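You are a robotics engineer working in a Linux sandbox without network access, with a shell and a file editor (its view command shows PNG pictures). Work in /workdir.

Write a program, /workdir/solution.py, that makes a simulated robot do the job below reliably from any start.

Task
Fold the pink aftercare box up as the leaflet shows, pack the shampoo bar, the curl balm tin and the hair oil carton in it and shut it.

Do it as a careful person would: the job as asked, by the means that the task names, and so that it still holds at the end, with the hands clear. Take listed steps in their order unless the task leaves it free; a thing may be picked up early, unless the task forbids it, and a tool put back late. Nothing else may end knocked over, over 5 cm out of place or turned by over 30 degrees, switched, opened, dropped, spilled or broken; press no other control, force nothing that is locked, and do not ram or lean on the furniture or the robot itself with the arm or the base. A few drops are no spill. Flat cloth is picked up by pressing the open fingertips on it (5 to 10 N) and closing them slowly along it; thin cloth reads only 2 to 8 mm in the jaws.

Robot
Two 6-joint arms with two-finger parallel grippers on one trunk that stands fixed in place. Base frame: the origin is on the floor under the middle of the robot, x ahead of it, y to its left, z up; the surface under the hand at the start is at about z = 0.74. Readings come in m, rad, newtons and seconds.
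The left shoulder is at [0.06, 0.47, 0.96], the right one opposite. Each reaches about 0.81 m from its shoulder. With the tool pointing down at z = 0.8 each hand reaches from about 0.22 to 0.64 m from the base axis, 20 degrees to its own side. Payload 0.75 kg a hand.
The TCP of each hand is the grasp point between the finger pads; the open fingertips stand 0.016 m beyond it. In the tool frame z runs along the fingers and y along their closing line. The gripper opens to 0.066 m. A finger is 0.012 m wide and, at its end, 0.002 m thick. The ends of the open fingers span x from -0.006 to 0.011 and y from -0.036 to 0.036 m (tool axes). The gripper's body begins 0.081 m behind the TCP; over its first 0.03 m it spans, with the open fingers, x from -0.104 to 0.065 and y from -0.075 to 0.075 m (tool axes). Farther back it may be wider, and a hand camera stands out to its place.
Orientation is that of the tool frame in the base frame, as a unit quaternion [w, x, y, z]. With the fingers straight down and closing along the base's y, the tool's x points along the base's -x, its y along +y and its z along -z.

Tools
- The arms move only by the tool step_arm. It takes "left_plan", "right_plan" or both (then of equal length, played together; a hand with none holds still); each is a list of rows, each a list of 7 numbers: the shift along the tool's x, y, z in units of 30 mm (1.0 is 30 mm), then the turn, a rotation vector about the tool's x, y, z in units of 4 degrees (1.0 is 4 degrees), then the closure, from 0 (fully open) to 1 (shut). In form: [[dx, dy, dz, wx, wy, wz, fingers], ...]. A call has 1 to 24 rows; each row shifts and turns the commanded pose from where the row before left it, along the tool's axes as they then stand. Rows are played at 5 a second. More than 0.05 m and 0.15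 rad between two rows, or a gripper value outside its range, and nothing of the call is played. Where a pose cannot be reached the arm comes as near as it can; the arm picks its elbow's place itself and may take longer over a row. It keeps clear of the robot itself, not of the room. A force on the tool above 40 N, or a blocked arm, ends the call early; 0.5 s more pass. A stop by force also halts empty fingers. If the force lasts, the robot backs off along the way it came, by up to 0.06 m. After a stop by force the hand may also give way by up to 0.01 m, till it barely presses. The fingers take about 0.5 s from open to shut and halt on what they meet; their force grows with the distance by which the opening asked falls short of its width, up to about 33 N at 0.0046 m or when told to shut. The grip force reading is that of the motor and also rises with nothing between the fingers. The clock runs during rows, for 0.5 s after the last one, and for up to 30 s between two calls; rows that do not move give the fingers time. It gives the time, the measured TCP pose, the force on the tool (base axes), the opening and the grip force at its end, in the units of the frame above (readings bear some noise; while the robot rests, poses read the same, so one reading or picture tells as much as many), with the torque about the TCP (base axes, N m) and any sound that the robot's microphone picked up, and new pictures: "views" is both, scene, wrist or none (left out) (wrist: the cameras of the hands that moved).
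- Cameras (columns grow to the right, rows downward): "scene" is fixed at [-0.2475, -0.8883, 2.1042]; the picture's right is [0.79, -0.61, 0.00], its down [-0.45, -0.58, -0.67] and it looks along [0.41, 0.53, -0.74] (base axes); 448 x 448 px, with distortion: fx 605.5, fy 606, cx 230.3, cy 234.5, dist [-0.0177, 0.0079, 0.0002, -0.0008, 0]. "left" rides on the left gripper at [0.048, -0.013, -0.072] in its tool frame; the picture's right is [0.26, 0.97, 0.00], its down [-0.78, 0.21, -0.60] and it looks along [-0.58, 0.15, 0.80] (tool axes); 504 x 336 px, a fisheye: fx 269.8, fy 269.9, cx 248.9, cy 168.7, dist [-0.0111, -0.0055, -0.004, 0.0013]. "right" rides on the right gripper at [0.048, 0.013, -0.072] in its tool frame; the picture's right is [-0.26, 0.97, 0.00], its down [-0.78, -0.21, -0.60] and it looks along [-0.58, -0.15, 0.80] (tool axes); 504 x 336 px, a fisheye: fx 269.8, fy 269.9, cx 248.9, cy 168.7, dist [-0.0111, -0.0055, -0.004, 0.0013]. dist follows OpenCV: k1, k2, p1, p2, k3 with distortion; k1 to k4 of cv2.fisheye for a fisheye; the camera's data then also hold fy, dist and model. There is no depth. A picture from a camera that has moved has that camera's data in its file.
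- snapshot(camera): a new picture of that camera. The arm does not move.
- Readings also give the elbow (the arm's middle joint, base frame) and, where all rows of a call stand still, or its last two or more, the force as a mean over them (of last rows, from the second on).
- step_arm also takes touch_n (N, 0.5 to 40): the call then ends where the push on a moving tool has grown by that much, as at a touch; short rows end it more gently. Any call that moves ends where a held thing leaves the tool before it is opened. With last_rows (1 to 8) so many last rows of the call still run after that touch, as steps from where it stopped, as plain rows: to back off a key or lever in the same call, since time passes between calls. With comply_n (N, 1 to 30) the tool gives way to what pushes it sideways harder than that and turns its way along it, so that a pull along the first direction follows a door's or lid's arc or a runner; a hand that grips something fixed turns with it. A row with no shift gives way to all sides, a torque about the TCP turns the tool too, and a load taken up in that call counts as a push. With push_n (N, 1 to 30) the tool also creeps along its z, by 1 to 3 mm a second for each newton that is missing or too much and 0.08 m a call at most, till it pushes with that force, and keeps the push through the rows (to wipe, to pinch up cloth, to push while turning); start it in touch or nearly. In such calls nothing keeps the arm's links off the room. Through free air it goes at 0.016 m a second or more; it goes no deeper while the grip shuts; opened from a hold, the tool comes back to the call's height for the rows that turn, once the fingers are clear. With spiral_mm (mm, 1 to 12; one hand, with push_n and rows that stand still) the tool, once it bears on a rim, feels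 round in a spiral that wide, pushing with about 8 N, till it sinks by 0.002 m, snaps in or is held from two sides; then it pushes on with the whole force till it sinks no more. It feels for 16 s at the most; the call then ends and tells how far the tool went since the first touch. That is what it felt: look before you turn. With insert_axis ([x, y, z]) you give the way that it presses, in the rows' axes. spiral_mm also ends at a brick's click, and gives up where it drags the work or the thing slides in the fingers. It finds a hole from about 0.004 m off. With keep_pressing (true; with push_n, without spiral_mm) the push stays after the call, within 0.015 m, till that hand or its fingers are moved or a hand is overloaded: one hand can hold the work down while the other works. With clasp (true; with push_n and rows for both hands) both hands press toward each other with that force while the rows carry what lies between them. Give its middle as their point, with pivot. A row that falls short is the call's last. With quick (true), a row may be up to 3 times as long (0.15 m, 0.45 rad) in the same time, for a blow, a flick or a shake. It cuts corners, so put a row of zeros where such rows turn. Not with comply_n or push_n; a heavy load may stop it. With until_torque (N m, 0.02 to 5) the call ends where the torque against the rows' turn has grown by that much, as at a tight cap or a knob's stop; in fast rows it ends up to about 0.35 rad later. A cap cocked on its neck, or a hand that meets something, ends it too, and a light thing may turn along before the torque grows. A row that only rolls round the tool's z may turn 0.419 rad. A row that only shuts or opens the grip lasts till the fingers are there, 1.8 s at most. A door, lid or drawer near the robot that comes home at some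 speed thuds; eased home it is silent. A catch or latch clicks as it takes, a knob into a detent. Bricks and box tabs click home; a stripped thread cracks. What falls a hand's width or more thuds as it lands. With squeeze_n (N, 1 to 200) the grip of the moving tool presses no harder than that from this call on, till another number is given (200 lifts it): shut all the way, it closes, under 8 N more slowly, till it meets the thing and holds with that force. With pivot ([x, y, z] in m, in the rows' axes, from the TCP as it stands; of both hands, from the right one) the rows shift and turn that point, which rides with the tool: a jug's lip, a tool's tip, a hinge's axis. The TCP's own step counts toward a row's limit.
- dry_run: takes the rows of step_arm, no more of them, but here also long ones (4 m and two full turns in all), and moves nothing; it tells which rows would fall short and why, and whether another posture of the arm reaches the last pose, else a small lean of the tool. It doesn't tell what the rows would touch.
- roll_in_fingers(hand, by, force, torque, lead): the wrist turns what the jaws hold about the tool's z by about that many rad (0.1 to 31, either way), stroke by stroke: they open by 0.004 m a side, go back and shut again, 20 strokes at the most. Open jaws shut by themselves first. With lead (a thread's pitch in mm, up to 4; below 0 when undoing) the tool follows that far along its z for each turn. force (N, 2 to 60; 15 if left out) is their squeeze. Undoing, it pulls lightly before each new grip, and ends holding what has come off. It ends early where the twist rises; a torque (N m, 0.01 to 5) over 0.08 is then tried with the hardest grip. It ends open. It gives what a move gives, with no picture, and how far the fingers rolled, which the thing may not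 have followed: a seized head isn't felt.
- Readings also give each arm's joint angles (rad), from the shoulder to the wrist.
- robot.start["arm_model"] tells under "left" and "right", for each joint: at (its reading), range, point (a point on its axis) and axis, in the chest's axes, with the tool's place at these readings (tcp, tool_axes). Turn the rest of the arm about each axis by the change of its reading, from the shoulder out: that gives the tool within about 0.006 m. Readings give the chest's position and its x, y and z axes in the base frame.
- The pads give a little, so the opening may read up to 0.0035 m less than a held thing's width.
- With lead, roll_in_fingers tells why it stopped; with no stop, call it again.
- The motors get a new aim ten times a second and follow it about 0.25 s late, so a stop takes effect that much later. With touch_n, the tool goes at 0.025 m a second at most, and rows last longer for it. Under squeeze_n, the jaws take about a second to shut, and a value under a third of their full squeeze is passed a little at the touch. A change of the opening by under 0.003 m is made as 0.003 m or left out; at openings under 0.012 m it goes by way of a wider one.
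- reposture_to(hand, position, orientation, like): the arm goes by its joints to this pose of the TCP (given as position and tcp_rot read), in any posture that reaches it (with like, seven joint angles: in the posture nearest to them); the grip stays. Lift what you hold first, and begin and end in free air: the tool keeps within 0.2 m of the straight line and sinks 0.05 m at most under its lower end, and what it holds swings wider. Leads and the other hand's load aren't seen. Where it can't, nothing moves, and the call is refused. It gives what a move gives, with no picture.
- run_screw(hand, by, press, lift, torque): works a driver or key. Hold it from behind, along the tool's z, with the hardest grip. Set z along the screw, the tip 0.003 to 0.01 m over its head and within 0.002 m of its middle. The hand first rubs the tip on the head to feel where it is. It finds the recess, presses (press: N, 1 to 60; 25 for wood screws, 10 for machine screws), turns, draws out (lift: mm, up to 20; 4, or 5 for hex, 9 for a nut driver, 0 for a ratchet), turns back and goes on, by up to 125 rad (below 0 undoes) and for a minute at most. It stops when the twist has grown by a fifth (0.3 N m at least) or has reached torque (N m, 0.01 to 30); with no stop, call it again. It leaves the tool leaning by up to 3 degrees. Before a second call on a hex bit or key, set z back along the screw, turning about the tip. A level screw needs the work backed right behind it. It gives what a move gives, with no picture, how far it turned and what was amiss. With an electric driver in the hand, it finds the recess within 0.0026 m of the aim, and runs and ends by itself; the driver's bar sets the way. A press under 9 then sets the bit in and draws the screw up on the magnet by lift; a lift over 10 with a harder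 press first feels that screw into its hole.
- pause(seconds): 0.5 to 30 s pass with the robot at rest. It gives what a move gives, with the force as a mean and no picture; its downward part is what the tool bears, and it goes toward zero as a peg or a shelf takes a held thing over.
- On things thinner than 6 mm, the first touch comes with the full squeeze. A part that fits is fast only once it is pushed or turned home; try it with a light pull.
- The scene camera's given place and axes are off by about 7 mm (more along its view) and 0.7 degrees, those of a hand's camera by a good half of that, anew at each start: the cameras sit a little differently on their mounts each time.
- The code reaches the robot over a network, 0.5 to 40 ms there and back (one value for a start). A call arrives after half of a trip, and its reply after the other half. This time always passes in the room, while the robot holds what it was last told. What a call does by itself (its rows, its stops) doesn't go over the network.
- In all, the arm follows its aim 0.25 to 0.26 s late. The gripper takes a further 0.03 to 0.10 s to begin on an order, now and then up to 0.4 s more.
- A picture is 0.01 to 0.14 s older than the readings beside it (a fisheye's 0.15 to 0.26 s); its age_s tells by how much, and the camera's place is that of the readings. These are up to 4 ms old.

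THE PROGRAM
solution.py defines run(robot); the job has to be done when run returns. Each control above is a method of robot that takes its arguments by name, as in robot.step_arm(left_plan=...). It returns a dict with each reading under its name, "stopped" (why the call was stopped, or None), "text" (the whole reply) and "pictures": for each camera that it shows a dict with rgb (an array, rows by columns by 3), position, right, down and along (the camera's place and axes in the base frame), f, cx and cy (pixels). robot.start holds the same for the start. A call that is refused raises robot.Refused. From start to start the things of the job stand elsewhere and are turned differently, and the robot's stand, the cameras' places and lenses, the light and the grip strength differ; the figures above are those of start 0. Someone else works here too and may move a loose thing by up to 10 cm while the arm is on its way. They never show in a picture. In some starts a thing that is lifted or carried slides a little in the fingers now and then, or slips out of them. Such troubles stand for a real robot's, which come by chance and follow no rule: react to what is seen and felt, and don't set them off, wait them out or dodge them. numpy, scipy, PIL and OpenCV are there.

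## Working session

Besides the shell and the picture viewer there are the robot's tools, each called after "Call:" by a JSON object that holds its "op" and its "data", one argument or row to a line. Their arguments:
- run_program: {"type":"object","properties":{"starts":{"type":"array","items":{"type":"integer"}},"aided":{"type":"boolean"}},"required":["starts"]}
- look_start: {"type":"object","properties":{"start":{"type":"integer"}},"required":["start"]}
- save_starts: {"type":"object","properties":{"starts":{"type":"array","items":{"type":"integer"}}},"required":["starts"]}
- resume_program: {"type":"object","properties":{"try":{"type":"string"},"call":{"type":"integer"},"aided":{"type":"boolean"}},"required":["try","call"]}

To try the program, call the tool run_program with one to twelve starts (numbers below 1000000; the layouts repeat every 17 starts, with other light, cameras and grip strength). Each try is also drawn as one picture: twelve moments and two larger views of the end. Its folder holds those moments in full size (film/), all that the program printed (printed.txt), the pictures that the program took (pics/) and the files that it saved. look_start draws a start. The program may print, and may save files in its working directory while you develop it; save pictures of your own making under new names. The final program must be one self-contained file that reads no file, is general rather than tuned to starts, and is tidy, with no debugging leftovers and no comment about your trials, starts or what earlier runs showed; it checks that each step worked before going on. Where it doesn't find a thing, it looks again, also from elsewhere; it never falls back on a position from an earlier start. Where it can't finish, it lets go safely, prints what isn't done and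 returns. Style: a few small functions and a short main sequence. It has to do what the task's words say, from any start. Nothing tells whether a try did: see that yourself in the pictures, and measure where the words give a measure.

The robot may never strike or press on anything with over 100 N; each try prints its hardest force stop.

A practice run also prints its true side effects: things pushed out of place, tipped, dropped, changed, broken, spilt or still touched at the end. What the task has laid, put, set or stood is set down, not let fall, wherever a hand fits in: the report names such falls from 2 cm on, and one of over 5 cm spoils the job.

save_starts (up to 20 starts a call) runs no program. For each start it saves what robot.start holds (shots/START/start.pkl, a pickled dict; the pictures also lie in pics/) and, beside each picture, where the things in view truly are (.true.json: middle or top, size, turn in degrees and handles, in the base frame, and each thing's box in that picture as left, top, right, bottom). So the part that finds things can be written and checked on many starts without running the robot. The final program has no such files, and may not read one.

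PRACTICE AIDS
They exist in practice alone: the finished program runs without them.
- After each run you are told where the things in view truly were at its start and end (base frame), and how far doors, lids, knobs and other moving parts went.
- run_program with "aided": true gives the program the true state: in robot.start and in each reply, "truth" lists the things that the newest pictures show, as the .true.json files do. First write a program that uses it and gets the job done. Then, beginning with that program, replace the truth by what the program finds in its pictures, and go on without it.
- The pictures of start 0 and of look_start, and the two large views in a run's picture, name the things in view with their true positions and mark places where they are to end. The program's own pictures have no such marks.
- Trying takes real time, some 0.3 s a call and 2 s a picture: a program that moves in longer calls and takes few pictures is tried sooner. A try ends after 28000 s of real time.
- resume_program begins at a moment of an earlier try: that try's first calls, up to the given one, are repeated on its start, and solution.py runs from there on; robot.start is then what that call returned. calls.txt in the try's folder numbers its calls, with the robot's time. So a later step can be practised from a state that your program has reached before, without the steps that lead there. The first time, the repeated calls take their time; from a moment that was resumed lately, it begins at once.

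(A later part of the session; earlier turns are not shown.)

```bash
cd /workdir; cat dev/p3_see.py
```

```text
FOCAL = 270


def unit(v):
    return v / np.linalg.norm(v, axis=-1, keepdims=True)


def grid(centre, half, step, z=TABLE):
    """Square of points on a level plane, rows along y and columns along x."""
    ticks = np.arange(-half, half + step / 2, step)
    return np.stack([*np.meshgrid(centre[0] + ticks, centre[1] + ticks), np.full((len(ticks),) * 2, z)], -1)


class Shape:
    """Convex plates of one thickness: their bounding planes and points along their edges."""

    def __init__(self, outlines, thickness):
        self.planes = np.tile([0.0, 0, 0, -1], (len(outlines), 2 + max(map(len, outlines)), 1))
        self.planes[:, :2] = (0, 0, -1, 0), (0, 0, 1, -thickness)
        self.thickness, marks, beside = thickness, [], []
        for i, outline in enumerate(outlines):
            for j, (a, b) in enumerate(zip(outline, np.roll(outline, -1, 0))):
                length, (c, s) = np.linalg.norm(b - a), unit(b - a)
                self.planes[i, 2 + j] = s, -c, 0, c * a[1] - s * a[0]
                marks += [(i, *(a + t * (b - a)), 0, c, s, 0) for t in np.linspace(0, 1, 2 + int(length / 0.004))[1:-1]]
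                beside.append((i, 2 + j, [*(a + b) / 2 + np.array([s, -c]) * 3e-4, thickness / 2, 1]))
        self.piece, self.points, self.tangents = np.array(marks)[:, 0].astype(int), *np.split(np.array(marks)[:, 1:], 2, 1)
        self.cut = np.zeros(self.planes.shape[:2], bool)
        for i, j, point in beside:
            self.cut[i, j] = (self.planes @ point).max(1).min() > 0

    def cast(self, poses, rays):
        """The plate that each ray from the camera meets first, and whether it meets a face of it."""
        planes = self.planes @ np.linalg.inv(poses)
        rate = (rays @ planes[..., :3].reshape(-1, 3).T).reshape(len(rays), *planes.shape[:2]) + 1e-12
        t = -planes[..., 3] / rate
        enter = np.where(rate < 0, t, 0)
        depth = enter.max(2)
        depth[depth >= np.where(rate > 0, t, np.inf).min(2)] = np.inf
        piece, n = depth.argmin(1), np.arange(len(rays))
        met = np.isfinite(depth[n, piece])
        return np.where(met, piece, -1), met & ~self.cut[piece, enter[n, piece].argmax(1)]

    def contour(self, poses, chosen=slice(None)):
        """Edge points at which the camera sees a face end: plate, point on it, ray and outward normal."""
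        piece = self.piece[chosen]
        R, origin = poses[piece, :3, :3], poses[piece, :3, 3]
        above = (R[:, :, 2] * origin).sum(1) < 0
        points = self.points[chosen] + np.outer(above, [0, 0, self.thickness])
        rays = unit(np.einsum("nij,nj->ni", R, points) + origin)
        normals = unit(np.cross(rays, np.einsum("nij,nj->ni", R, self.tangents[chosen]))) * np.where(above, 1, -1)[:, None]
        met, face = self.cast(poses, np.r_[rays - normals * 1.5 / FOCAL, rays + normals * 1.5 / FOCAL])
        n = len(piece)
        seen = (met[:n] == piece) & face[:n] & ~face[n:]
        return piece[seen], points[seen], rays[seen], normals[seen]


def blank_pieces():
    for name, corners in OUTLINES:
        right = np.array(corners) * MM
        left = right[::-1] * [-1, 1]
        yield from [(name, np.r_[right, left])] if len(right) == 2 else [(name, right), (name.replace("right", "left"), left)]


PIECES = [name for name, _ in blank_pieces()]
BLANK = Shape([outline for _, outline in blank_pieces()], CARD * MM)


class View:
    """A wrist camera's picture; pink runs from 0 on the table to 1 on the card, known is 0 where the robot shows."""

    def __init__(self, arm, centre):
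        picture = arm.reply["pictures"][arm.name]
        self.arm, self.q, self.opening = arm, arm.q, arm.opening
        self.rgb, self.dist = picture["rgb"].astype(np.float32), picture["dist"]
        self.focal = 1.005 * np.array([picture["f"], picture["fy"]])
        self.middle = np.array([picture["cx"] + 0.4, picture["cy"] + {"left": 1.25, "right": 2.2}[arm.name]])
        colours = self.sample(self.rgb, apply(self.eye(), grid(centre, 0.22, 0.01))).reshape(-1, 3)
        colours = colours[colours[:, 0] > 0]
        red, bright = colours[:, 0], np.percentile(colours[:, 0], 95)
        self.table = np.median(colours[(red > 0.38 * bright) & (red < 0.8 * bright) & (red - colours[:, 1] < 20)], 0)
        tint = np.float32([3, -2, 0])
        self.pink = (self.rgb - self.table) @ tint / np.percentile((colours - self.table) @ tint, 92)
        chroma = (self.rgb[..., 0] - self.rgb[..., 1] * self.table[0] / self.table[1]) / (0.1 * self.rgb[..., 0] + 25)
        glare = cv2.morphologyEx(np.clip((self.rgb[..., 0] - 215) / 35, 0, 1), cv2.MORPH_OPEN, np.ones((5, 5)))
        self.pink = np.max([self.pink, chroma, np.where(glare > 0, 0.8 * glare, -1)], 0)
        dark = ((self.rgb.max(2) < 0.62 * self.table.max()) & (chroma < 0.6)).astype(np.uint8)
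        dark = cv2.morphologyEx(dark, cv2.MORPH_OPEN, np.ones((7, 7)))
        self.known = 1 - cv2.dilate(dark, np.ones((9, 9)), borderValue=1).astype(np.float32)

    def eye(self):
        """Takes points of the base frame to the camera's."""
        return np.linalg.inv(self.arm.camera(self.q))

    def pixels(self, rays):
        radius = np.hypot(rays[..., 0], rays[..., 1]) + 1e-12
        angle = np.arctan2(radius, rays[..., 2])
        bent = angle * np.polyval([*self.dist[::-1], 1], np.minimum(angle, 1.3) ** 2)
        return rays[..., :2] * (bent / radius)[..., None] * self.focal + self.middle

    def sample(self, image, rays):
        return cv2.remap(image, self.pixels(rays).astype(np.float32), None, cv2.INTER_LINEAR)

    def trace(self, rays, normals, reach):
        """Where the pink ends near each ray, in pixels along its normal, and how sharply."""
        steps = np.arange(-reach - 3, reach + 3.1, 0.5)
        pink = self.sample(self.pink, rays[:, None] + steps[:, None] * normals[:, None] / FOCAL)
        drop = (pink[:, 3:-9] - pink[:, 9:-3]) * (pink[:, 3:-9] > 0.55)
        best = (drop * (1 - 0.3 * (steps[6:-6] / reach) ** 2)).argmax(1)
        rows, near = np.arange(len(rays))[:, None], best[:, None] + np.arange(1, 12)
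        slope = np.maximum(pink[rows, near - 1] - pink[rows, near + 1], 1e-6) ** 2
        return (slope * steps[near]).sum(1) / slope.sum(1), drop[rows[:, 0], best]


def placed(box, fold=None):
    return np.array([box.panel(name, fold) for name in PIECES])


def pair(view, poses, reach):
    """Pair the blank's edge points with edges in a picture; gives the function that tells the misses in pixels."""
    piece, points, rays, normals = BLANK.contour(poses)
    if len(piece):
        offset, drop = view.trace(rays, normals, reach)
        found = rays + offset[:, None] * normals / FOCAL
        good = (drop > 0.15) & (view.sample(view.known, found[:, None])[:, 0] > 0.9)
        piece, points, normals = piece[good], points[good], (normals - offset[:, None] * rays / FOCAL)[good]
    return lambda T: FOCAL * (unit(np.einsum("nij,nj->ni", T[piece, :3, :3], points) + T[piece, :3, 3]) * normals).sum(1)


def adjust(x, prior, spread, misses, scale, rounds=2):
    """Robust least squares: numbers near their prior that make the misses small."""
    for _ in range(rounds):
        f = misses(x)
        J = np.array([(misses(x + step) - f) * 1e3 for step in np.diag(spread) * 1e-3])
        weighed = J / (scale ** 2 + f ** 2) / 8
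        x = x - spread * np.linalg.solve(weighed @ J.T + np.eye(len(x)), weighed @ f + (x - prior) / spread)
    misses(x)
    return x


def family(*names):
    """Some panels and all that hang on them."""
    names = list(names)
    for child, (parent, _, _) in HINGES.items():
        names += [child] * (parent in names)
    return names


def locate(views, box, reach, turn, unsure=()):
    """Shift and turn the box till its silhouette covers the pink in the pictures; unsure creases do not count."""
    step, best, rims = 0.005, (-np.inf,), []
    points, loose = grid((box.x, box.y), 0.36, step), np.r_[np.isin(PIECES, family(*unsure)), False]
    for view in views:
        rays = apply(view.eye(), points).reshape(-1, 3)
        met, lower = [BLANK.cast(view.eye() @ placed(box, {name: share * box.fold[name] for name in unsure}), rays)[0]
                      .reshape(points.shape[:2]) for share in (1, 0.4)]
        mask, doubt = np.float32(met >= 0), cv2.dilate(np.float32(loose[met] | loose[lower]), np.ones((7, 7)))
        rims.append((mask - cv2.GaussianBlur(mask, (0, 0), 4)) * (1 - 0.8 * doubt))
    for yaw in np.arange(-turn, turn + 1, 4):
        around = apply(frame(rz(yaw), [box.x, box.y, TABLE]), grid((0, 0), 0.36 + reach, step, 0))
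        score = sum(cv2.matchTemplate(view.sample((view.pink.clip(0, 1) - 0.5) * view.known, apply(view.eye(), around)),
                                      rim, cv2.TM_CCORR) for view, rim in zip(views, rims))
        row, column = np.unravel_index(score.argmax(), score.shape)
        best = max(best, (score.max(), *around[row + len(points) // 2, column + len(points) // 2, :2], box.yaw + yaw))
    box.x, box.y, box.yaw = best[1:]


FINGER = np.array([[(-2.48, 0.44, 13), (-14.07, 3.51, -20)], [(8, 0.1, 15.65), (1, 0.1, 15.65)],
                   [(15.6, 17.25, -20), (8.88, 2.94, 13)]]) * MM


def pair_fingers(view, reach):
    """Like pair, for the edges of the camera's own fingers where they stand against the pink."""
    lines = FINGER + [0, view.opening / 2, 0]
    lines = np.r_[lines, lines * [1, -1, 1]]
    points = np.concatenate([np.linspace(a, b, 12)[1:-1] for a, b in lines])

    def seen(points):
        return unit(apply(np.linalg.inv(view.arm.mount @ motion(view.arm.errors[9:])), points))

    rays = seen(points)
    normals = unit(np.cross(*seen(np.repeat(lines, 10, 0).swapaxes(0, 1))))
    offset, drop = view.trace(rays, normals, reach)
    good = drop > 0.6
    normals = (normals - offset[:, None] * rays / FOCAL)[good]
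    return lambda: FOCAL * (seen(points[good]) * normals).sum(1)


def pair_roughly(view, box):
    """Find the flat blank in one picture, however far the camera is from where it is read to be."""
    locate([view], box, 0.15, 48)
    poses, x = view.eye() @ placed(box), np.zeros(6)
    for reach in (20, 12, 6, 3):
        misses = pair(view, motion(x) @ poses, reach)
        x = adjust(x, 0 * x, np.repeat([0.03, 0.08], 3), lambda x: misses(motion(x) @ poses), reach / 5)
    close = np.abs(misses(motion(x) @ poses)) < 1
    return misses if close.sum() > 80 and close.mean() > 0.8 else None


def calibrate(arm, box, pairs, box_spread):
    """Find the arm's errors from pictures of the flat blank, each paired with its edges."""
    spread = np.r_[np.repeat([0.04, 0.015, 0.005, 0.004, 0.005], [6, 1, 2, 3, 3]), box_spread * np.array([1, 1, 200])]
    prior = np.r_[np.zeros(15), box.x, box.y, box.yaw]

    def misses(x):
        arm.correct(x[:15])
        box.x, box.y, box.yaw = x[15:]
        poses = placed(box)
        return np.concatenate([blank(view.eye() @ poses) for view, blank in pairs] + [finger() for finger in fingers])

    x = np.r_[arm.errors, prior[15:]]
    for reach in (20, 12, 6, 3, 2):
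        fingers = [pair_fingers(view, reach) for view, _ in pairs]
        x = adjust(x, prior, spread, misses, reach / 4)
    return np.median(np.abs(misses(x)))


def agreement(views, box, names, fold=None):
    """How far the pictures bear out the edges of some panels: a score, and the most that it could be."""
    poses, chosen, total = placed(box, fold), np.isin(PIECES, names)[BLANK.piece], np.zeros(2)
    for view in views:
        _, _, rays, normals = BLANK.contour(view.eye() @ poses, chosen)
        if len(rays):
            offset, drop = view.trace(rays, normals, 2)
            known = view.sample(view.known, rays[:, None])[:, 0]
            total += known @ (np.clip(drop / 0.35, 0, 1) * np.exp(-offset ** 2 / 4)), known.sum()
    return total


def scan(views, box, name):
    """Try all angles of one crease."""

    def merit(angle):
        score, most = agreement(views, box, family(name), {name: angle})
        return score - 0.35 * most - 0.03 * abs(angle - box.fold[name])

    step = 1 if name in ("back wall", "lid") else 2
    angles = np.arange(-40, 130, step) if "ear" in name or name in ("wall top", "inner wall") else np.arange(-4, 102, step)
    box.fold[name] = max(angles, key=merit)


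def refine(views, box, names, reaches):
    x = prior = np.array([box.x, box.y, box.yaw] + [box.fold[name] for name in names], float)

    def misses(x):
        box.x, box.y, box.yaw = x[:3]
        box.fold.update(zip(names, x[3:]))
        poses = placed(box)
        return np.concatenate([blank(eye @ poses) for eye, blank in pairs])

    for reach in reaches:
        pairs = [(view.eye(), pair(view, view.eye() @ placed(box), reach)) for view in views]
        x = adjust(x, prior, np.r_[0.01, 0.01, 3, [3] * len(names)], misses, reach / 4)


def print_match(views, box, angle):
    """How well the print on the lid's top coincides in two pictures if the lid stands at an angle."""
    points, prints, known = grid((0, 0.2), 0.06, MM, 0), [], 1
    for view in views:
        rays = apply(view.eye() @ box.panel("lid", {"lid": angle}), points)
        green, known = view.sample(view.rgb, rays)[..., 1], known * (view.sample(view.known, rays) > 0.9)
        prints.append(cv2.GaussianBlur(green, (0, 0), 1.5) - cv2.GaussianBlur(green, (0, 0), 5))
    first, second = [unit((picture * known).ravel() + 1e-6) for picture in prints]
    return first @ second


def fit_box(views, box, names, turn):
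    """Measure the box's place and all its folds; those named may be far from what is expected."""
    locate(views, box, 0.13, turn, names if len(names) < len(HINGES) else ())
    refine(views, box, [], (10, 5, 3))
    for name in list(names) * min(len(names), 2):
        scan(views, box, name)
    for name in HINGES:
        score, most = agreement(views, box, [name])
        if score < 0.55 * most - 3:
            scan(views, box, name)
    refine(views, box, [name for name in HINGES if box.fold[name] or name in names], (4, 3, 2))
    box.fold.update({name: 0.0 for name, angle in box.fold.items() if angle < 4 and "ear" not in name})
    if box.fold["lid"] > 60:
        box.fold["lid"] = max(range(50, 104), key=lambda angle: print_match(views, box, angle))
    score, most = agreement(views, box, PIECES)
    return score / max(most, 100)


def has_moved(view, box):
    """Whether a picture speaks against the box being where it is thought to be."""
    x, y = box.x, box.y
    refine([view], box, [], (8, 4, 2))
    score, most = agreement([view], box, PIECES)
    return score < 0.4 * most - 5 or np.hypot(box.x - x, box.y - y) > 0.007


GOODS = {  # length and width (mm), colour axis (None: bare metal), place in the box (mm) and turn
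    "shampoo bar": ((62, 48), (-1, 0.5, 0.5), (-27, -23), 90),
    "curl balm tin": ((50, 50), None, (-20, 41), 0),
    "hair oil carton": ((88, 28), (0.3, 0.3, -0.6), (41, 2), 90),
}
THICK = 0.02
TRAY = TABLE + 0.004


def fit_block(eye, size, rim):
    """Place and turn of a block whose shadow, cast from the eye on its middle plane, has this rim; and the misses."""
    corners = np.array(list(product((-0.5, 0.5), repeat=3))) * [size[0] * MM, size[1] * MM, THICK]
    bearings = np.arange(24) * np.pi / 12
    ways = np.array([np.cos(bearings), np.sin(bearings)])

    def misses(x):
        rays = corners @ rz(x[2]).T + [*x[:2], TRAY + THICK / 2] - eye
        shadow = eye[:2] + rays[:, :2] * (TRAY + THICK / 2 - eye[2]) / rays[:, 2:]
        return ((shadow @ ways).max(0) - (rim @ ways).max(0)) / MM

    middle, _, turn = cv2.minAreaRect(rim.astype(np.float32))
    fits = [adjust(x, x, np.array([0.02, 0.02, 20]), misses, 2, 12) for x in (np.r_[middle, turn], np.r_[middle, turn + 90])]
    best = min(fits, key=lambda x: np.abs(misses(x)).sum())
    return best, misses(best)


def find_block(view, size, tint, points):
    """Middle and turn of the coloured patch that has the shape of a block, of which a little may be hidden."""
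    colour = view.sample(view.rgb, apply(view.eye(), points)) - view.table
    mask = (colour @ tint > 18) & (colour[..., 1] > colour[..., 0] - 40)
    mask = cv2.morphologyEx(mask.astype(np.uint8), cv2.MORPH_CLOSE, np.ones((3, 3)))
    for blob in sorted(cv2.findContours(mask, cv2.RETR_EXTERNAL, cv2.CHAIN_APPROX_NONE)[0], key=len, reverse=True)[:4]:
        spot, misses = fit_block(view.arm.camera(view.q)[:3, 3], size, points[blob[:, 0, 1], blob[:, 0, 0], :2])
        log_fit(misses)
        if np.median(np.abs(misses)) < 3.5 and -6 < misses.min() and misses.max() < 15:
            return spot
    return None


def find_disc(view, radius, points):
    """Middle of the best circle of edges with a radius in steps of the grid."""
    colour = cv2.GaussianBlur(view.sample(view.rgb, apply(view.eye(), points)), (0, 0), 1)
    gy, gx = np.gradient(colour.mean(2))
    inside = cv2.blur(colour, (radius, radius)) / view.table
    plain = (np.ptp(inside, axis=2) < 0.17 * inside.max(2)) & (inside.min(2) > 0.85)
    edges = (gx + 1j * gy) ** 2 / (gx ** 2 + gy ** 2 + 5)
    y, x = np.mgrid[-radius - 4:radius + 5, -radius - 4:radius + 5]
    ring, bearing = np.exp(-(np.hypot(x, y) - radius) ** 2 / 3), np.arctan2(y, x)
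    scores = []
    for middle in np.arange(6) * np.pi / 3:
        arc = ring * (np.cos(bearing - middle) > 0.8)
        arc = arc / arc.sum() * np.exp(2j * bearing)
        scores.append(cv2.filter2D(edges.real, -1, arc.real) + cv2.filter2D(edges.imag, -1, arc.imag))
    score = np.sort(scores, 0)[:4].mean(0) * plain
    row, column = np.unravel_index(score.argmax(), score.shape)
    log_score(score, row, column)
    return np.array([*points[row, column, :2], 0]) if score.max() > 0.3 else None


def find_good(view, name, centre, half):
    """Place and turn of one of the goods near a point, or None."""
    size, tint = GOODS[name][:2]
    if tint is None:
        return find_disc(view, size[0] // 2, grid(centre, half, MM, TRAY + THICK))
    return find_block(view, size, tint, grid(centre, half, MM, TRAY + THICK / 2))
```

```bash
cd /workdir; sed -n 1,430p dev/p4_job.py
```

```text
def pointing(heading, tilt, roll=0):
    """Tool axes for fingers that lean by tilt so as to point along heading (degrees)."""
    return rz(heading) @ ry(-tilt) @ rz(roll) @ DOWN


def across(F, u, w, tilt, width=0.0, v=0.0, flip=1):
    """Tip pose for jaws that close across the crease F and lean inward by tilt, the inner tip at u, v, w (mm)."""
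    R = ry(-tilt)
    return F @ frame(R @ rz(-90 * flip) @ DOWN, (np.array([u, v, w]) + R @ [width / 2, 0, 0]) * MM)


def behind(F, point, width, v, flip):
    """Goal for jaws that lean away from the crease F, the outer tip at a point (u, w in mm)."""
    return across(F, point[0] - 0.743 * width, point[1] + 0.669 * width, -42, width, v, flip), width * MM


def wall_point(angle, along, off=0.0):
    """Place (u, w in mm) of a point at a distance along a panel that stands at an angle, off its middle plane."""
    a = np.radians(angle)
    return np.array([along * np.cos(a) + off * np.sin(a), along * np.sin(a) - off * np.cos(a)])


def raised(T, height):
    return frame(np.eye(3), [0, 0, height]) @ T


def backed(T, distance):
    return T @ frame(np.eye(3), [0, 0, -distance])


class Job:
    """The two arms, the box as last seen, and the moves that all steps share."""

    def __init__(self, robot):
        self.left, self.right = Arm(robot, "left"), Arm(robot, "right")
        self.box = Box(*self.left.tip()[:2, 3], 0)
        self.focus, self.first_y, self.spots, self.doubted = 0, None, {}, np.zeros(2)

    def on_box(self, point, R=DOWN):
        return self.box.panel("base") @ frame(R, np.array(point, float) * MM)

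    def latched(self):
        return self.left.clicks + self.right.clicks > 0

    def travel(self, arm, tip, width, **options):
        poses = placed(self.box)[BLANK.piece]
        top = ((poses[:, 2, :3] * BLANK.points).sum(1) + poses[:, 2, 3]).max()
        arm.travel(tip, width, max(TABLE + 0.09, top + 0.035), **options)

    def hover(self, arm, tip, width):
        """Go to a pose near the box and see that the box is still where it was."""
        self.travel(arm, tip, width, wait=2, views="wrist")
        place = np.array([self.box.x, self.box.y])
        if not (self.left.push.any() or self.right.push.any()) and np.linalg.norm(place - self.doubted) > 0.004:
            if has_moved(View(arm, place), deepcopy(self.box)):
                self.doubted = place
                raise Mishap("the box is no longer where it was")

    def alight(self, arm, tip, width, heights=(22, 8)):
        """Come straight down on a pose, trimming the arm's error on the way."""
        self.hover(arm, raised(tip, 60 * MM), width)
        for height in heights:
            arm.go([(raised(tip, height * MM), width)], 0.015)
            arm.trim()
        arm.go([(tip, width)], 0.004)

    def close_in(self, arm, tip, width):
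        """Come to a pose along the fingers, trimming the arm's error on the way."""
        self.hover(arm, backed(tip, 0.075), width)
        arm.go([(backed(tip, 0.035), width)], 0.015)
        arm.trim()
        arm.go([(tip, width)], 0.008)

    def hold_down(self, arm, point, R, newtons):
        self.alight(arm, self.on_box(point, R), 0, heights=(10,))
        arm.press(newtons)
        log("holds", arm)

    def park(self, arm):
        if arm is self.left:
            self.travel(arm, self.on_box((-20, 270, 240), pointing(-90, 0)), OPEN)
        else:
            self.travel(arm, frame(DOWN, [0.36, -0.4, TABLE + 0.22]), OPEN)

    def picture(self, arm, target, heading, tilt, roll, distance):
        """Picture a point from a distance, just clear of the fingertips; tilt further where the reach asks for it."""
        for more in (0, 10, 20, 30):
            R = pointing(heading, tilt + more, roll)
            tip = frame(R, target - R @ (distance * unit(np.array([-0.4, 0, 1])) + [0.045, 0, -0.088]))
            with suppress(OutOfReach):
                self.travel(arm, tip, OPEN, wait=2, views="wrist")
                return View(arm, target)
        raise OutOfReach("the %s hand's camera does not get there" % arm.name)

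    def look(self, *creases):
        """Picture the box from two sides and measure it anew; look again from farther off if that fails."""
        for distance, names, turn in ((0.31, creases, 20), (0.38, HINGES, 44), (0.38, creases, 100), (0.26, HINGES, 44)):
            target = self.on_box((-10, self.focus, 30))[:3, 3]
            target[:2] = np.clip(target[:2], (0.35, -0.02), (0.46, 0.45))
            views = [self.picture(self.left, target, heading, 0, 0, distance) for heading in (0, -90)]
            box, seen = self.box, deepcopy(self.box)
            quality = fit_box(views, seen, names, turn)
            surprises = sum(abs(seen.fold[name] - box.fold[name]) > 25 for name in HINGES if name not in creases)
            if quality - 0.08 * surprises > 0.5:
                box.x, box.y, box.yaw = seen.x, seen.y, seen.yaw
                box.fold.update(seen.fold)
                return
        raise Mishap("the box is not to be made out")

    def release(self):
        """Open both hands and draw them out of whatever they touch, the one that holds the box down last."""
        for arm in sorted((self.left, self.right), key=lambda arm: arm.push[2] < -4):
            here, width = arm.tip(), min(OPEN, arm.opening + 0.012)
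            if here[2, 3] < TABLE + 0.18:
                with suppress(Mishap):
                    arm.go([(backed(here, 0.003), width)], wait=3, squeeze_n=200)
                    arm.go([(backed(here, 0.015), 0.05), (backed(here, 0.03), OPEN), (backed(here, 0.08), OPEN)], 0.008)
        self.park(self.right)

    def attempt(self, what, done, act, creases=(), tries=3):
        """Act and look till a step is done."""
        for _ in range(tries):
            if done():
                return
            try:
                act()
            except Mishap as trouble:
                print(what, "-", trouble)
                self.release()
            self.look(*creases)
        if not done():
            raise Mishap(what)

    def fold(self, name, least, act, also=(), tries=3):
        self.attempt("folding the " + name, lambda: self.box.fold[name] >= least, lambda: act(self, name), (name, *also), tries)


TOURS = {  # point along the blank (mm), heading, tilt, roll, distance
    "left": ((120, 0, 20, -90, 0.34), (0, -90, 20, 180, 0.24), (0, -90, 40, 90, 0.34), (120, -90, 40, 180, 0.24),
             (120, 90, 20, -90, 0.24), (120, 180, 20, 90, 0.24)),
    "right": ((-70, 90, 20, -90, 0.34), (-70, 90, 40, 180, 0.24), (0, 90, 40, 0, 0.34), (-70, 90, 40, 0, 0.34),
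              (0, 90, 40, 90, 0.34), (-70, 45, 20, 90, 0.34)),
}


def find_blank(job):
    for y in (job.box.y + 0.05, 0.25, -0.05):
        job.box = Box(0.42, y, 0)
        if pair_roughly(job.picture(job.left, np.array([0.4, y, TABLE]), 0, 0, 0, 0.4), job.box):
            return
    raise Mishap("finding the blank")


def learn_errors(job, arm):
    """Picture the flat blank from all round to learn where the arm's fingertips and camera truly are."""
    for _ in range(3):
        pairs = []
        for along, *viewpoint in TOURS[arm.name]:
            with suppress(Mishap):
                view = job.picture(arm, job.on_box((-20, along, 0))[:3, 3], *viewpoint)
                misses = pair_roughly(view, Box(job.box.x, job.box.y, job.box.yaw))
                pairs += [(view, misses)] * bool(misses)
        if len(pairs) >= 4 and calibrate(arm, job.box, pairs, 0.05 if arm is job.left else 1e-4) < 0.8:
            return
        arm.correct(np.zeros(15))
        if arm is job.left:
            find_blank(job)
        else:
            job.park(arm)
            job.look()
            job.park(job.left)
    raise Mishap("measuring the %s arm against the blank" % arm.name)


def shove(job, x, y):
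    """Press a hand on each end of the flat blank and slide it to a place, square to the robot."""
    start, end, paths = job.box.panel("base"), frame(np.eye(3), [x, y, TABLE]), []
    for arm, point, R in ((job.left, (40, 180, CARD), pointing(-40, 10)), (job.right, (-45, -150, CARD), pointing(55, 31))):
        job.hold_down(arm, point, start[:3, :3].T @ R, 11)
        paths.append((arm, [(frame(R, apply(blend(start, end, s), np.array(point) * MM)), 0) for s in np.arange(1, 21) / 20]))
    together(*paths)
    for keep in (1, 1, 0):
        for arm, _ in paths:
            log("slid", arm)
            arm.trim(0.04 * keep, 1)
        together(*[(arm, path[-1:] * 2) for arm, path in paths])
    job.box.x, job.box.y, job.box.yaw = x, y, 0
    let_go(job.right)
    job.park(job.right)
    let_go(job.left)


def on_side(job, name, height, u=0.0):
    """Pose of the left hand on a standing side; on the left one it keeps back, out of the right hand's way."""
    v, lean = (-24, 27) if name == "left side" else (0, 0)
    return across(job.box.crease(name), u, height, 0, 0, v) @ frame(ry(lean), np.zeros(3))


def take_side(job, name):
    job.alight(job.left, on_side(job, name, 27, wall_point(job.box.fold[name], 40)[0]), 40 * MM, heights=(30,))
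    job.left.grip(0, 15, wait=6)


def leave_side(job, name):
    goals = [(on_side(job, name, height), width) for height, width in ((27, 0.02), (32, 0.036), (90, 0.04))]
    job.left.go(goals, 0.015, squeeze_n=200)


def carry(job, x, y):
    """Take the box by its right side and set it at a place, square to the robot."""
    arm, box, side = job.left, job.box, "right side"
    take_side(job, side)
    box.x, box.y, box.yaw = x, y, 0
    arm.go([(on_side(job, side, 28), 0)], 0.012)
    arm.trim()
    arm.go([(on_side(job, side, 27), 0)], wait=1)
    log("carried", arm)
    leave_side(job, side)


def bring(job, x, y, within=0.014):
    box = job.box
    move = carry if box.fold["right side"] > 60 else shove
    job.attempt("moving the box into reach", lambda: max(abs(box.x - x), abs(box.y - y)) < within and abs(box.yaw) < 5,
                lambda: move(job, x, y), tries=4)


def centre(job, within=0.014):
    """Bring the blank where both hands reach it, no nearer to the tray than it lay."""
    bring(job, 0.39 if job.box.fold["right side"] > 60 else 0.378, max(0.17, job.first_y), within)


def get_ready(job):
    """Measure both arms against the blank, till that was done with the blank lying still where it is to be folded."""
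    job.park(job.right)
    find_blank(job)
    for _ in range(5):
        learn_errors(job, job.left)
        x, y, job.first_y = job.box.x, job.box.y, job.first_y or job.box.y
        job.park(job.left)
        learn_errors(job, job.right)
        job.park(job.right)
        job.look()
        centre(job)
        if np.hypot(job.box.x - x, job.box.y - y) < 0.004:
            return
    raise Mishap("measuring the arms against the blank")


class Lever:
    """One fingertip stands inside a crease and holds the blank while the other works the flap (mm, degrees)."""

    def __init__(self, job, F, length, angle, flip, v=0, farthest=33):
        self.job, self.arm, self.F, self.length, self.v, self.flip = job, job.left, F, length, v, flip
        self.rise = length * np.sin(np.radians(angle))
        self.inside = min(59 - length * np.cos(np.radians(angle)) - CARD / 2 * self.rise / length, farthest)
        self.lean = -1.8 if angle < 12 else 1

    def __enter__(self):
        self.job.alight(self.arm, self.pose(self.lean, 66), OPEN)
        return self

    def __exit__(self, *_):
        self.upright(2, 0)
        self.arm.go([(self.pose(2, 66, 6), OPEN), (self.pose(2, 66, 60), OPEN)], 0.015)
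        log("off", self.arm)

    def pose(self, lean, opening, lift=0.0):
        return across(self.F, -self.inside, CARD / 2 + lift, lean, opening, self.v, self.flip)

    def span(self, lean):
        """Jaw opening at which the flap's edge stays where the outer finger caught it."""
        t = np.radians(lean)
        return np.sqrt(max(self.length ** 2 - (self.rise + self.inside * np.sin(t)) ** 2, 0)) + self.inside * np.cos(t)

    def catch(self, press, squeeze):
        self.arm.press(press)
        self.arm.grip((self.span(0) - 7) * MM, squeeze, wait=6)
        log("caught", self.arm, 1)

    def rock(self, lean, **options):
        slack = self.arm.opening / MM - self.span(self.lean)
        leans = np.linspace(self.lean, lean, 2 + int(abs(lean - self.lean) / 3.5))[1:]
        goals = [(self.pose(a, self.span(a) + slack), (self.span(a) + slack - 5) * MM) for a in leans]
        self.lean = lean
        self.arm.go(goals, 0.024, push=self.arm.push, **options)
        log("rock %d" % lean, self.arm, 1)

    def jaws(self, lean, opening, step=0.012, **options):
        self.lean = lean
        self.arm.go([(self.pose(lean, opening), opening * MM)], step, **{"push": self.arm.push, **options})
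        log("jaws %d %d" % (lean, opening), self.arm, 1)

    def upright(self, lean, press=8):
        self.arm.follow([(self.arm.aim, self.arm.width)], (0, 0, -8))
        self.jaws(self.lean, min(66, self.arm.opening / MM + 4), squeeze_n=200)
        self.arm.go([(self.pose(0.6 * self.lean, 58), 58 * MM), (self.pose(lean, 66), OPEN)], 0.01, push=(0, 0, -press))
        self.lean = lean

    def close(self):
        """Close the jaws step by step; tells whether they came all the way."""
        while self.arm.opening > 11 * MM:
            opening = max(self.arm.opening / MM - 10, 6)
            self.jaws(42, opening, 0.002, squeeze_n=10)
            if self.arm.opening / MM > opening + 4:
                return self.arm.opening < 25 * MM
        return True

    def lift(self):
        """Catch a low flap by its edge and rock it up: a little at first, so that the second catch is sure."""
        if self.rise < 5:
            self.catch(23, 15)
            self.rock(14)
            self.rock(2)
            self.jaws(-1.5, min(66, self.arm.opening / MM + 6), 0.003, squeeze_n=200)
        if self.rise < 0.33 * self.length:
            self.catch(19, 9)
            self.rock(16)
            self.rock(32)
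            self.rock(44, squeeze_n=8)
            self.upright(0)
            self.rise = 0.42 * self.length

    def fold(self):
        for _ in range(2):
            if self.rise < 0.75 * self.length:
                self.catch(19, 9)
                for lean in (16, 30, 42):
                    self.rock(lean)
            else:
                self.arm.press(19)
                self.jaws(20, 54, squeeze_n=10)
                self.jaws(42, 34)
            if self.close():
                return
            self.upright(0)
            self.rise = 0.62 * self.length

    def flatten(self, lean, openings):
        """Push a standing flap nearly flat and hold it there, so that it springs back only to about square."""
        self.arm.press(17)
        self.jaws(lean / 2, 64, squeeze_n=15)
        self.jaws(lean, 55)
        for opening in openings:
            self.jaws(lean, opening, 0.003)
        self.arm.press(19, self.arm.push[2])
        self.arm.follow([(self.arm.aim, self.arm.width)], self.arm.push, wait=4)
        log("flat", self.arm)


def raise_side(job, name):
    angle = job.box.fold[name]
    centre(job, 0.014 if angle < 12 else 0.04)
    with Lever(job, job.box.crease(name), 49.3, angle, 1 if "right" in name else -1) as lever:
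        lever.lift()
        lever.fold()
    job.box.fold[name] = min(angle + 45, 76)


def set_side(job, name):
    centre(job, 0.04)
    with Lever(job, job.box.crease(name), 49.3, job.box.fold[name], 1 if "right" in name else -1, farthest=46) as lever:
        lever.flatten(34, (26, 19, 0.3 * lever.inside))
    job.box.fold[name] = 85


def fold_sides(job):
    for side in ("right", "left"):
        ears = side + " front ear", side + " back ear"
        job.fold(side + " side", 66, raise_side, tries=6)
        with suppress(Mishap):
            job.fold(side + " side", 81, set_side, ears, tries=2)
        job.fold(side + " side", 78, set_side, ears)


def pinch_ear(job, name):
    """Take an ear from above and turn it far past square, while the right hand holds the blank down."""
    arm, side, first = job.left, HINGES[name][0], job.box.fold[name]
    right = side == "right side"
    if job.latched():
        job.hold_down(job.right, (-40 if right else 40, -73, 54), pointing(90, 38, -90), 8)
    elif not job.right.push.any():
        centre(job)
        job.hold_down(job.right, (-60 if right else 60, -168, 6), pointing(62, 32), 8)
    up, F = 1 if right == ("back" in name) else -1, job.box.crease(name, {side: 88})
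    slant, peak = {"left front ear": (28, 165), "right front ear": (10, 165)}.get(name, (0, 170))

    def pose(angle, height=35):
        R = ry(-angle) @ rx(90 * up) @ ry(-slant * np.clip((140 - angle) / 70, 0, 1)) @ rz(180 * right) @ DOWN
        return F @ frame(R, ry(-angle) @ [46 * MM, -up * height * MM, 0])

    job.alight(arm, pose(first), 40 * MM, heights=(30,))
    arm.grip(0, 15, wait=6)
    log("pinched", arm)
    arm.go([(pose(a), 0) for a in np.linspace(first, peak, 10)[1:]], 0.024, wait=8)
    log("turned", arm)
    arm.go([(pose(a), 0) for a in (148, 130, 112, 94)], 0.024)
    arm.go([(pose(92), 0.016), (pose(92, 40), 0.02), (pose(92, 80), 0.03)], 0.015, squeeze_n=200)
    job.box.fold[name] = 88


def let_go(arm, height=0.08):
    here = arm.tip(arm.aim)
    arm.go([(raised(here, 0.006), arm.width), (raised(here, height), arm.width)], 0.03)


def fold_ears(job):
    for side in ("right", "left"):
        job.fold(side + " front ear", 78, pinch_ear, tries=4)
        job.fold(side + " back ear", 86.5, pinch_ear, tries=4)
        let_go(job.right)
        job.park(job.right)


FRONT = "front wall", "wall top", "inner wall"


def raise_front(job, name):
    """Tilt the box by its left side, get a right fingertip under the front's edge and sweep the front wall up."""
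    centre(job, 0.025)
    arm, left, side, F = job.right, job.left, "left side", job.box.crease(name)

    def under(*points):
        return [behind(F, point, 50, -50, -1) for point in points]

    job.park(left)
    job.alight(arm, *under((116, 1.5))[0])
    take_side(job, side)
```

```bash
cd /workdir; sed -n 430,840p dev/p4_job.py
```

```text
    take_side(job, side)
    left.go([(on_side(job, side, 45), 0)], 0.008)
    log("tilted", left)
    arm.go(under((94, 1.5)), 0.006)
    log("under", arm)
    left.go([(on_side(job, side, 27), 0)], 0.006)
    left.press(12)
    log("holds", left)
    with suppress(OutOfReach):
        for goal in under((87, 27), (73, 49), (54, 67), (31, 80), (-8, 79), (-22, 71), (-28, 62)):
            arm.go([goal], 0.008, push=-F[:3, 0])
            log("raise", arm, 1)
    arm.go(under((40, 78), (75, 65), (130, 100)), 0.02)
    job.box.fold.update({"front wall": 44, "wall top": 10, "inner wall": 7})
    job.park(arm)
    leave_side(job, side)


def anchor_base(job):
    job.hold_down(job.left, (0, 46, 4), pointing(-90, 36, 90), 14)


# The right hand's way round the roll: inner fingertip (u, w), tilt, opening, push (u, w).
OVER_STRAIGHT = (((115, 90), -22, 30, (0, 0)), ((90, 64), -22, 40, (0, 0)), ((20, 86), -22, 54, (-1, 0)),
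                 ((-14, 89), -22, 56, (-2, -1)), ((-25, 81), -20, 58, (-1, -3)), ((-32, 72), -15, 58, (0, -4)),
                 ((-35, 62), -12, 56, (1, -4)), ((-35, 52), -9, 52, (1, -4)))
OVER_HOOKED = (((2, 107), -30, 66, (0, 0)), ((-26, 59), -30, 66, (0, 0)), ((-38, 63), -28, 66, (-2, 0)),
               ((-48, 66), -24, 64, (-3, 0)), ((-46, 62), -16, 52, (-3, 0)), ((-35, 52), -9, 42, (-1, -2)))
INSIDE = (((-34, 42), -6, 44, (1, -4)), ((-33, 31), -3, 41, (1, -3)), ((-31, 21), 0, 37, (1, -2)),
          ((-28, 12), 2, 33, (0, -1)), ((-26, 6), 3, 30, (0, 0)))


def on_roll(job, point, tilt, width):
    return across(job.box.crease("front wall"), *point, tilt, width, -50, 1), width * MM


def rub_roll(job, tilts, **options):
    """Rock the jaws that pinch the roll: leaning out they draw the inner wall up, leaning in they push it down."""
    job.right.go([(on_roll(job, (-8.4, 8), tilt, 10)[0], 0) for tilt in tilts], 0.012, **options)
    log("rub %s" % (tilts,), job.right)


def curl(job):
    """Curl the inner wall over the ears and down into the box."""
    arm, F, fold = job.right, job.box.crease("front wall"), job.box.fold
    above, first, *rest = OVER_HOOKED if fold["wall top"] + fold["inner wall"] > 70 else OVER_STRAIGHT
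    job.travel(arm, *on_roll(job, *above[:3]))
    arm.go([on_roll(job, *first[:3])], 0.015)
    arm.trim()
    for *pose, push in rest + list(INSIDE):
        arm.go([on_roll(job, *pose)], 0.005, push=F[:3, :3] @ [push[0], 0, push[1]])
        log("curl %d %d" % pose[0], arm)
        if arm.force[2] > 17:
            raise Mishap("the roll does not give way")


def press_ridge(job):
    """Press on the top of the rolled wall till its tabs click into the base."""
    arm, ridge = job.left, (np.linalg.inv(job.box.panel("base")) @ job.right.tip())[1, 3] / MM

    def over(y, z):
        return job.on_box((60, y, z), pointing(-130, 35, 90)), 0

    let_go(arm, 0.085)
    arm.go([over(0, 90), over(ridge, 80)], 0.025)
    for z, step in ((64, 0.01), (55, 0.004)):
        arm.trim()
        arm.go([over(ridge, z)], step)
    for newtons in (14, 22, 29):
        if not job.latched():
            arm.follow([(arm.aim, 0)], (0, 0, -newtons), wait=3)
            log("press", arm)
        if not job.latched():
            rub_roll(job, (-4, 4))
    arm.go([over(ridge, 62), over(ridge, 80), over(10, 90)], 0.025)


def roll_home(job):
    """Curl the front wall's roll, pinch it at its foot so that the tabs stand over their slots, and press them in."""
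    near_tray(job)
    arm = job.right
    anchor_base(job)
    job.box.fold.update({"right side": 86, "left side": 86, "right front ear": 89, "left front ear": 89})
    curl(job)
    job.box.fold.update(zip(FRONT, (51, 54, 55)))
    for _ in range(3):
        if not job.left.push.any():
            anchor_base(job)
        rub_roll(job, (3,), wait=6, squeeze_n=200)
        for _ in range(4):
            if arm.opening > 10.5 * MM:
                rub_roll(job, (-13,))
                rub_roll(job, (-3 if arm.opening < 12 * MM else 3,))
        press_ridge(job)
        if job.latched():
            job.box.fold.update(zip(FRONT + ("right side", "left side"), (90, 80, 100, 89, 89)))
            break
    arm.go([on_roll(job, (-20, 8), 0, 28), on_roll(job, (-58, 20), 0, 66), on_roll(job, (-58, 80), 0, 66)], 0.01, squeeze_n=200)
    log("off", arm)
    job.park(arm)


def near_tray(job):
    """Bring the box, its front now off the table, nearer to the right arm."""
    bring(job, 0.372, max(0.075, job.first_y - 0.125))


def fold_front(job):
    fold, job.focus = job.box.fold, -30
    job.fold("front wall", 18, raise_front, FRONT[1:], tries=4)
    job.attempt("rolling the front wall in", lambda: job.latched() and fold["front wall"] > 83, lambda: roll_home(job), FRONT[:1])


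TOP = "back wall", "lid", "right lid wing", "left lid wing", "lid flap"


def hold_front(job):
    arm = job.right
    if not arm.push.any():
        near_tray(job)
        job.park(job.left)
        job.alight(arm, across(job.box.crease("front wall"), -3.4, 22, 0, 0, -30, 1), 36 * MM, heights=(40,))
        arm.grip(0, 18, wait=5)
        arm.follow([(arm.aim, 0)], (0, 0, -6), wait=2)
        log("holds", arm)


def raise_back(job, name):
    """Tilt the box by its front wall, get a finger under the lid's end and swing the back wall up."""
    hold_front(job)
    arm, F, base = job.left, job.box.crease(name), job.box.panel("base")
    held, edge = job.right.tip(job.right.aim), apply(base, [0, -78 * MM, 0])
    end = 233 if job.box.fold["lid flap"] < 30 else 192

    def tilt(angle):
        R = rotv(np.radians(angle) * base[:3, 0])
        job.right.go([(frame(R, edge - R @ edge) @ held, 0)], 0.01, push=job.right.push)

    def under_lid(wall, bend=0):
        return behind(F, wall_point(wall, 49) + wall_point(wall + bend, end - 69), 66, 0, 1)

    tilt(8)
    job.alight(arm, *behind(F, (end + 12, 9), 66, 0, 1), heights=(10,))
    arm.go([behind(F, (end - 19, 9), 66, 0, 1)], 0.008)
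    log("under", arm)
    arm.go([under_lid(8)], 0.01)
    tilt(0)
    arm.go([under_lid(wall) for wall in (25, 45, 65, 80, 90)] + [under_lid(90, 15)], 0.02)
    log("raised", arm)
    arm.go([under_lid(wall) for wall in (90, 75, 60, 45, 30)], 0.025)
    arm.go([(backed(under_lid(30)[0], 0.08), OPEN)], 0.02)
    job.box.fold[name] = 36


def turn_pinched(arm, pose, first, peak, last, squeeze):
    """Pinch a flap, turn it to a peak, ease it back and draw off."""
    arm.grip(0, squeeze, wait=6)
    log("pinched", arm)
    arm.go([(pose(a), 0) for a in np.linspace(first, peak, 10)[1:]], 0.024, wait=6)
    log("turned", arm)
    arm.go([(pose(a, True), 0) for a in np.linspace(peak, last + 3, 5)[1:]], 0.024)
    off = pose(last, True)
    arm.go([(off, 0.016), (backed(off, 0.005), 0.02), (backed(off, 0.06), 0.03)], 0.015, squeeze_n=200)


def pinch_wing(job, name):
    """Take a wing from beyond the raised lid's end and turn it past square."""
    hold_front(job)
    F, up, first = job.box.crease(name), -1 if "right" in name else 1, job.box.fold[name]

    def pose(angle, _=False):
        R = ry(-angle) @ rx(90 * up) @ ry(22 * np.clip((angle - 30) / 90, 0, 1)) @ rz(180) @ DOWN
        return F @ frame(R, ry(-angle) @ [33 * MM, -up * 38 * MM, 0])

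    job.close_in(job.left, pose(first), 40 * MM)
    turn_pinched(job.left, pose, first, 152, 82, 24)
    job.box.fold[name] = 82


def pinch_tuck(job, name):
    """Take the tuck by its edge and turn it over while the lid is laid back. It must stay springy to hold the lid."""
    hold_front(job)
    fold, first = job.box.fold, job.box.fold[name]

    def pose(angle, laid=False):
        share = 0 if laid else min(1, 1.6 * (136 - angle) / (136 - first))
        F = job.box.crease(name, {key: share * fold[key] for key in TOP[:2]})
        return across(F, *wall_point(angle, 18), angle - 90)

    job.close_in(job.left, pose(first), 40 * MM)
    turn_pinched(job.left, pose, first, 136, 74, 20)
    fold.update({name: 72, "back wall": 3, "lid": 0})


def set_wing(job, name):
    hold_front(job)
    F, way = job.box.crease(name, {"back wall": 0, "lid": 0}), 1 if "right" in name else -1
    with Lever(job, F, 41.4, job.box.fold[name], way, 10 * way, farthest=44) as lever:
        lever.flatten(35, (38, 26, 0.38 * lever.inside))
    job.box.fold.update({name: 91, "back wall": 3})


def fold_lid(job):
    for ear in ("right back ear", "left back ear"):
        job.fold(ear, 84, pinch_ear)
    job.release()
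    job.focus = 170
    job.fold("back wall", 25, raise_back, TOP[1:])
    for wing in TOP[2:4]:
        job.fold(wing, 62, pinch_wing, TOP[:2])
    job.fold("lid flap", 60, pinch_tuck, TOP[:2])
    for wing in TOP[2:4]:
        job.fold(wing, 86.5, set_wing, TOP[:2])
    job.fold("back wall", 25, raise_back, TOP[1:2])
    job.release()
    job.look()


def seek(job, name):
    """Look for one of the goods where it is expected, then all over the right hand's part of the table."""
    arm, expected = job.right, job.spots.get(name)
    places = [(*expected[:2], 0.27)] if expected is not None else []
    places += [(x, job.first_y - dy, 0.36) for dy in (0.34, 0.47, 0.21) for x in (0.35, 0.5)]
    for x, y, distance in places[:3] + [(job.box.x - 0.02, job.box.y - 0.03, 0.3)] + places[3:]:
        dx, dy = [x, y] - arm.points[0][:2]
        try:
            view = job.picture(arm, np.array([x, y, TRAY]), np.degrees(np.arctan2(dy, dx)), 0, 0, distance)
        except OutOfReach:
            continue
        if abs(y - job.box.y) < 0.08:
            refine([view], job.box, [], (12, 6, 3))
            log_glance(view)
        spot = find_good(view, name, (x, y), 0.65 * distance)
        if spot is not None:
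            job.spots[name] = spot
            return spot
    raise Mishap("finding the " + name)


def carry_path(job, pick, put):
    """Poses that keep a good low over the table and lift it just over the box's wall."""
    poses = [blend(pick, put, s) for s in np.linspace(0, 1, 9)]
    return [raised(T, np.interp(np.hypot(T[0, 3] - job.box.x, T[1, 3] - job.box.y), (0.17, 0.21), (0.064, 0.036))) for T in poses]


SLANTS = (0, 0), (0, 180), (14, 0), (14, 180), (25, 180), (26, 0), (36, 180)  # tilt, and roll that lifts the camera


def plan_grasp(job, name, spot):
    """Fingertip poses on a good where it lies and where it goes, tilted no more than the arm's reach asks."""
    _, tint, place, turn = GOODS[name]
    starts, ends = ((spot[2], spot[2] + 180), (turn, turn + 180)) if tint else (range(0, 360, 45), (80,))
    for leans in ((0,), (10, -10), (17, -17)):
        plans = []
        for lean, (tilt, roll), start, end in product(leans, SLANTS, starts, ends):
            R = pointing(0, tilt, roll)
            pick = frame(rz(start) @ rx(lean) @ R, [*spot[:2], TRAY + 0.009])
            put = job.on_box((*place, CARD + 9), rz(end) @ R)
            run = job.right.posture([put, *carry_path(job, pick, put)[::-2], pick, raised(pick, 0.09)], 0.1)
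            if run is not None:
                plans.append((tilt + 10 * gap(pick, put)[1] + 200 * max(0, 0.9 - run[:, 2].min()), pick, put))
        if plans:
            return min(plans, key=lambda plan: plan[0])[1:]
    raise OutOfReach("the right hand does not reach the " + name)


def lower(arm, pose, heights, width):
    """Come down on a pose in stages, trimming the arm's error on the way, unless something is underneath."""
    for height in heights:
        arm.trim(share=0.5)
        arm.go([(raised(pose, height * MM), width)], 0.008)
        log("down %d" % height, arm, 1)
        if arm.tip()[2, 3] > pose[2, 3] + (height + 4) * MM and arm.force[2] > 8:
            raise Mishap("something is in the way")


def holds(arm, name):
    return abs(arm.opening / MM - GOODS[name][0][1]) < 10


def pick_up(job, name, spot, pick):
    """Take a last look from just above a good, then grip it."""
    arm, width = job.right, min(OPEN, (GOODS[name][0][1] + 24) * MM)
    job.travel(arm, backed(pick, 0.065) @ frame(np.eye(3), [0.02, 0, 0]), OPEN, wait=2, views="wrist")
    seen = find_good(View(arm, spot), name, spot, 0.09)
    log_good(name, spot, seen)
    if seen is None or np.linalg.norm(seen[:2] - spot[:2]) > 0.015:
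        raise Mishap("it is no longer where it was")
    pick = frame(rz((seen[2] - spot[2] + 90) % 180 - 90) @ pick[:3, :3], [*seen[:2], pick[2, 3]])
    arm.go([(raised(pick, 0.03), width)], 0.015)
    lower(arm, pick, (18, 5, 0), width)
    arm.grip(0, 7, wait=9)
    log("gripped", arm)
    if not holds(arm, name):
        raise Mishap("it is not between the fingers")
    return pick


def move_good(job, name, start, end):
    """Carry the good that the right hand holds to a place and set it down."""
    arm, path = job.right, carry_path(job, start, end)
    for poses, step in ((path[:1], 0.01), (path[1:], 0.02)):
        arm.go([(T, 0) for T in poses], step)
        if not holds(arm, name):
            raise Mishap("it has slipped out of the fingers")
        job.spots[name] = end[:3, 3]
    lower(arm, end, (55, 40, 24, 12), 0)
    arm.go([(end, 0)], 0.006, push=(0, 0, -2), wait=2)
    log("put", arm)
    width = min(OPEN, arm.opening + 0.008)
    arm.grip(width, 7, wait=5)
    arm.go([(raised(end, 0.02), width), (raised(end, 0.08), width)], 0.012)


def put_in(job, name, spot):
    """Move a good into the box, or back to where it lay if it does not go in."""
    pick, put = plan_grasp(job, name, spot)
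    pick = pick_up(job, name, spot, pick)
    try:
        move_good(job, name, pick, put)
    except Mishap:
        if holds(job.right, name):
            here = job.right.tip()
            here[2, 3] = put[2, 3]
            move_good(job, name, here, pick)
        raise


def pack(job):
    for name, (_, _, place, _) in GOODS.items():
        for tries_left in range(5, -1, -1):
            spot = seek(job, name)
            log_good(name, spot, spot)
            if np.linalg.norm(spot[:2] - job.on_box((*place, 0))[:2, 3]) < 0.016:
                break
            if not tries_left:
                raise Mishap("packing the " + name)
            try:
                put_in(job, name, spot)
            except Mishap as trouble:
                print("packing the", name, "-", trouble)
                job.release()
    job.park(job.right)
    job.look()


SHUT = (  # back wall, lid, distance of the fingertip from the lid's crease, jaw opening
    (50, 0, 123, 66), (70, 0, 121, 66), (90, 0, 116, 66), (90, 15, 110, 66), (90, 30, 105, 66), (90, 44, 100, 58),
    (90, 53, 98, 40))


def lower_lid(job):
    """Swing the lid over with the left hand, steer the tuck inside the front wall with the right, and press it home."""
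    arm, right, F, R = job.left, job.right, job.box.crease("back wall"), pointing(90, 38, -90)

    def on_lid(wall, bend, along, width):
        return behind(F, wall_point(wall, 49.2) + wall_point(wall + bend, along, 1.5), width, 12, 1)

    def on_tuck(bend, angle, off=1.5):
        u, w = wall_point(90, 49.2) + wall_point(90 + bend, 142.9) + wall_point(90 + bend + angle, 28, off)
        return job.on_box((-16, u + 72.6, w - 1.6), R), 0

    first, tuck = on_lid(job.box.fold["back wall"] - 6, 0, 123, 66), job.box.fold["lid flap"]
    job.hold_down(right, (-16, -73, 54), R, 7)
    job.travel(arm, backed(first[0], 0.08), OPEN)
    arm.go([first] + [on_lid(*pose) for pose in SHUT], 0.02)
    log("over", arm)
    right.go([(job.on_box((-16, y, z), R), 0) for y, z in ((-82, 64), (-96, 100), (-88, 128))], 0.02)
    right.go([on_tuck(52, tuck, 10), on_tuck(52, tuck), on_tuck(52, 88)], 0.008)
    right.go([on_tuck(52, 108)], 0.006, push=2.2 * F[:3, 0])
    log("pushed", right)
    for bends in (range(54, 63, 2), range(64, 71, 2), range(72, 77, 2)):
        together((arm, [on_lid(90, b + 2, 98, 40 - (b - 53) * 0.7) for b in bends]),
                 (right, [on_tuck(b, 108 + (b - 52) * 0.35) for b in bends]))
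        log("both", arm)
        log("both", right)
        if arm.force[2] > 12:
            raise Mishap("the tuck stands on the front wall")
    arm.go([on_lid(90, 82, 98, 24)], 0.006)
    right.go([(backed(right.tip(right.aim), distance), 0) for distance in (0.01, 0.06)], 0.02)
    home = on_lid(90, 90, 98, 24)
    arm.go([home], 0.006)
    arm.press(8)
    log("pressed", arm)
    arm.go([(raised(home[0], 0.012), home[1])], 0.002)
    job.box.fold.update(zip(TOP, (88, 92, 90, 90, 90)))
    let_go(arm)
    job.park(right)


def shut(job):
    fold, job.focus = job.box.fold, 30
    job.attempt("shutting the lid", lambda: fold["back wall"] > 80 and fold["back wall"] + fold["lid"] > 177,
                lambda: lower_lid(job), TOP[:2])


STEPS = get_ready, fold_sides, fold_ears, fold_front, fold_lid, pack, shut


def run(robot):
    job = Job(robot)
    try:
        for step in STEPS:
            step(job)
    except (Mishap, robot.Refused) as trouble:
        print("Not done:", trouble)
    with suppress(Mishap, robot.Refused):
        job.release()
        job.park(job.left)
```

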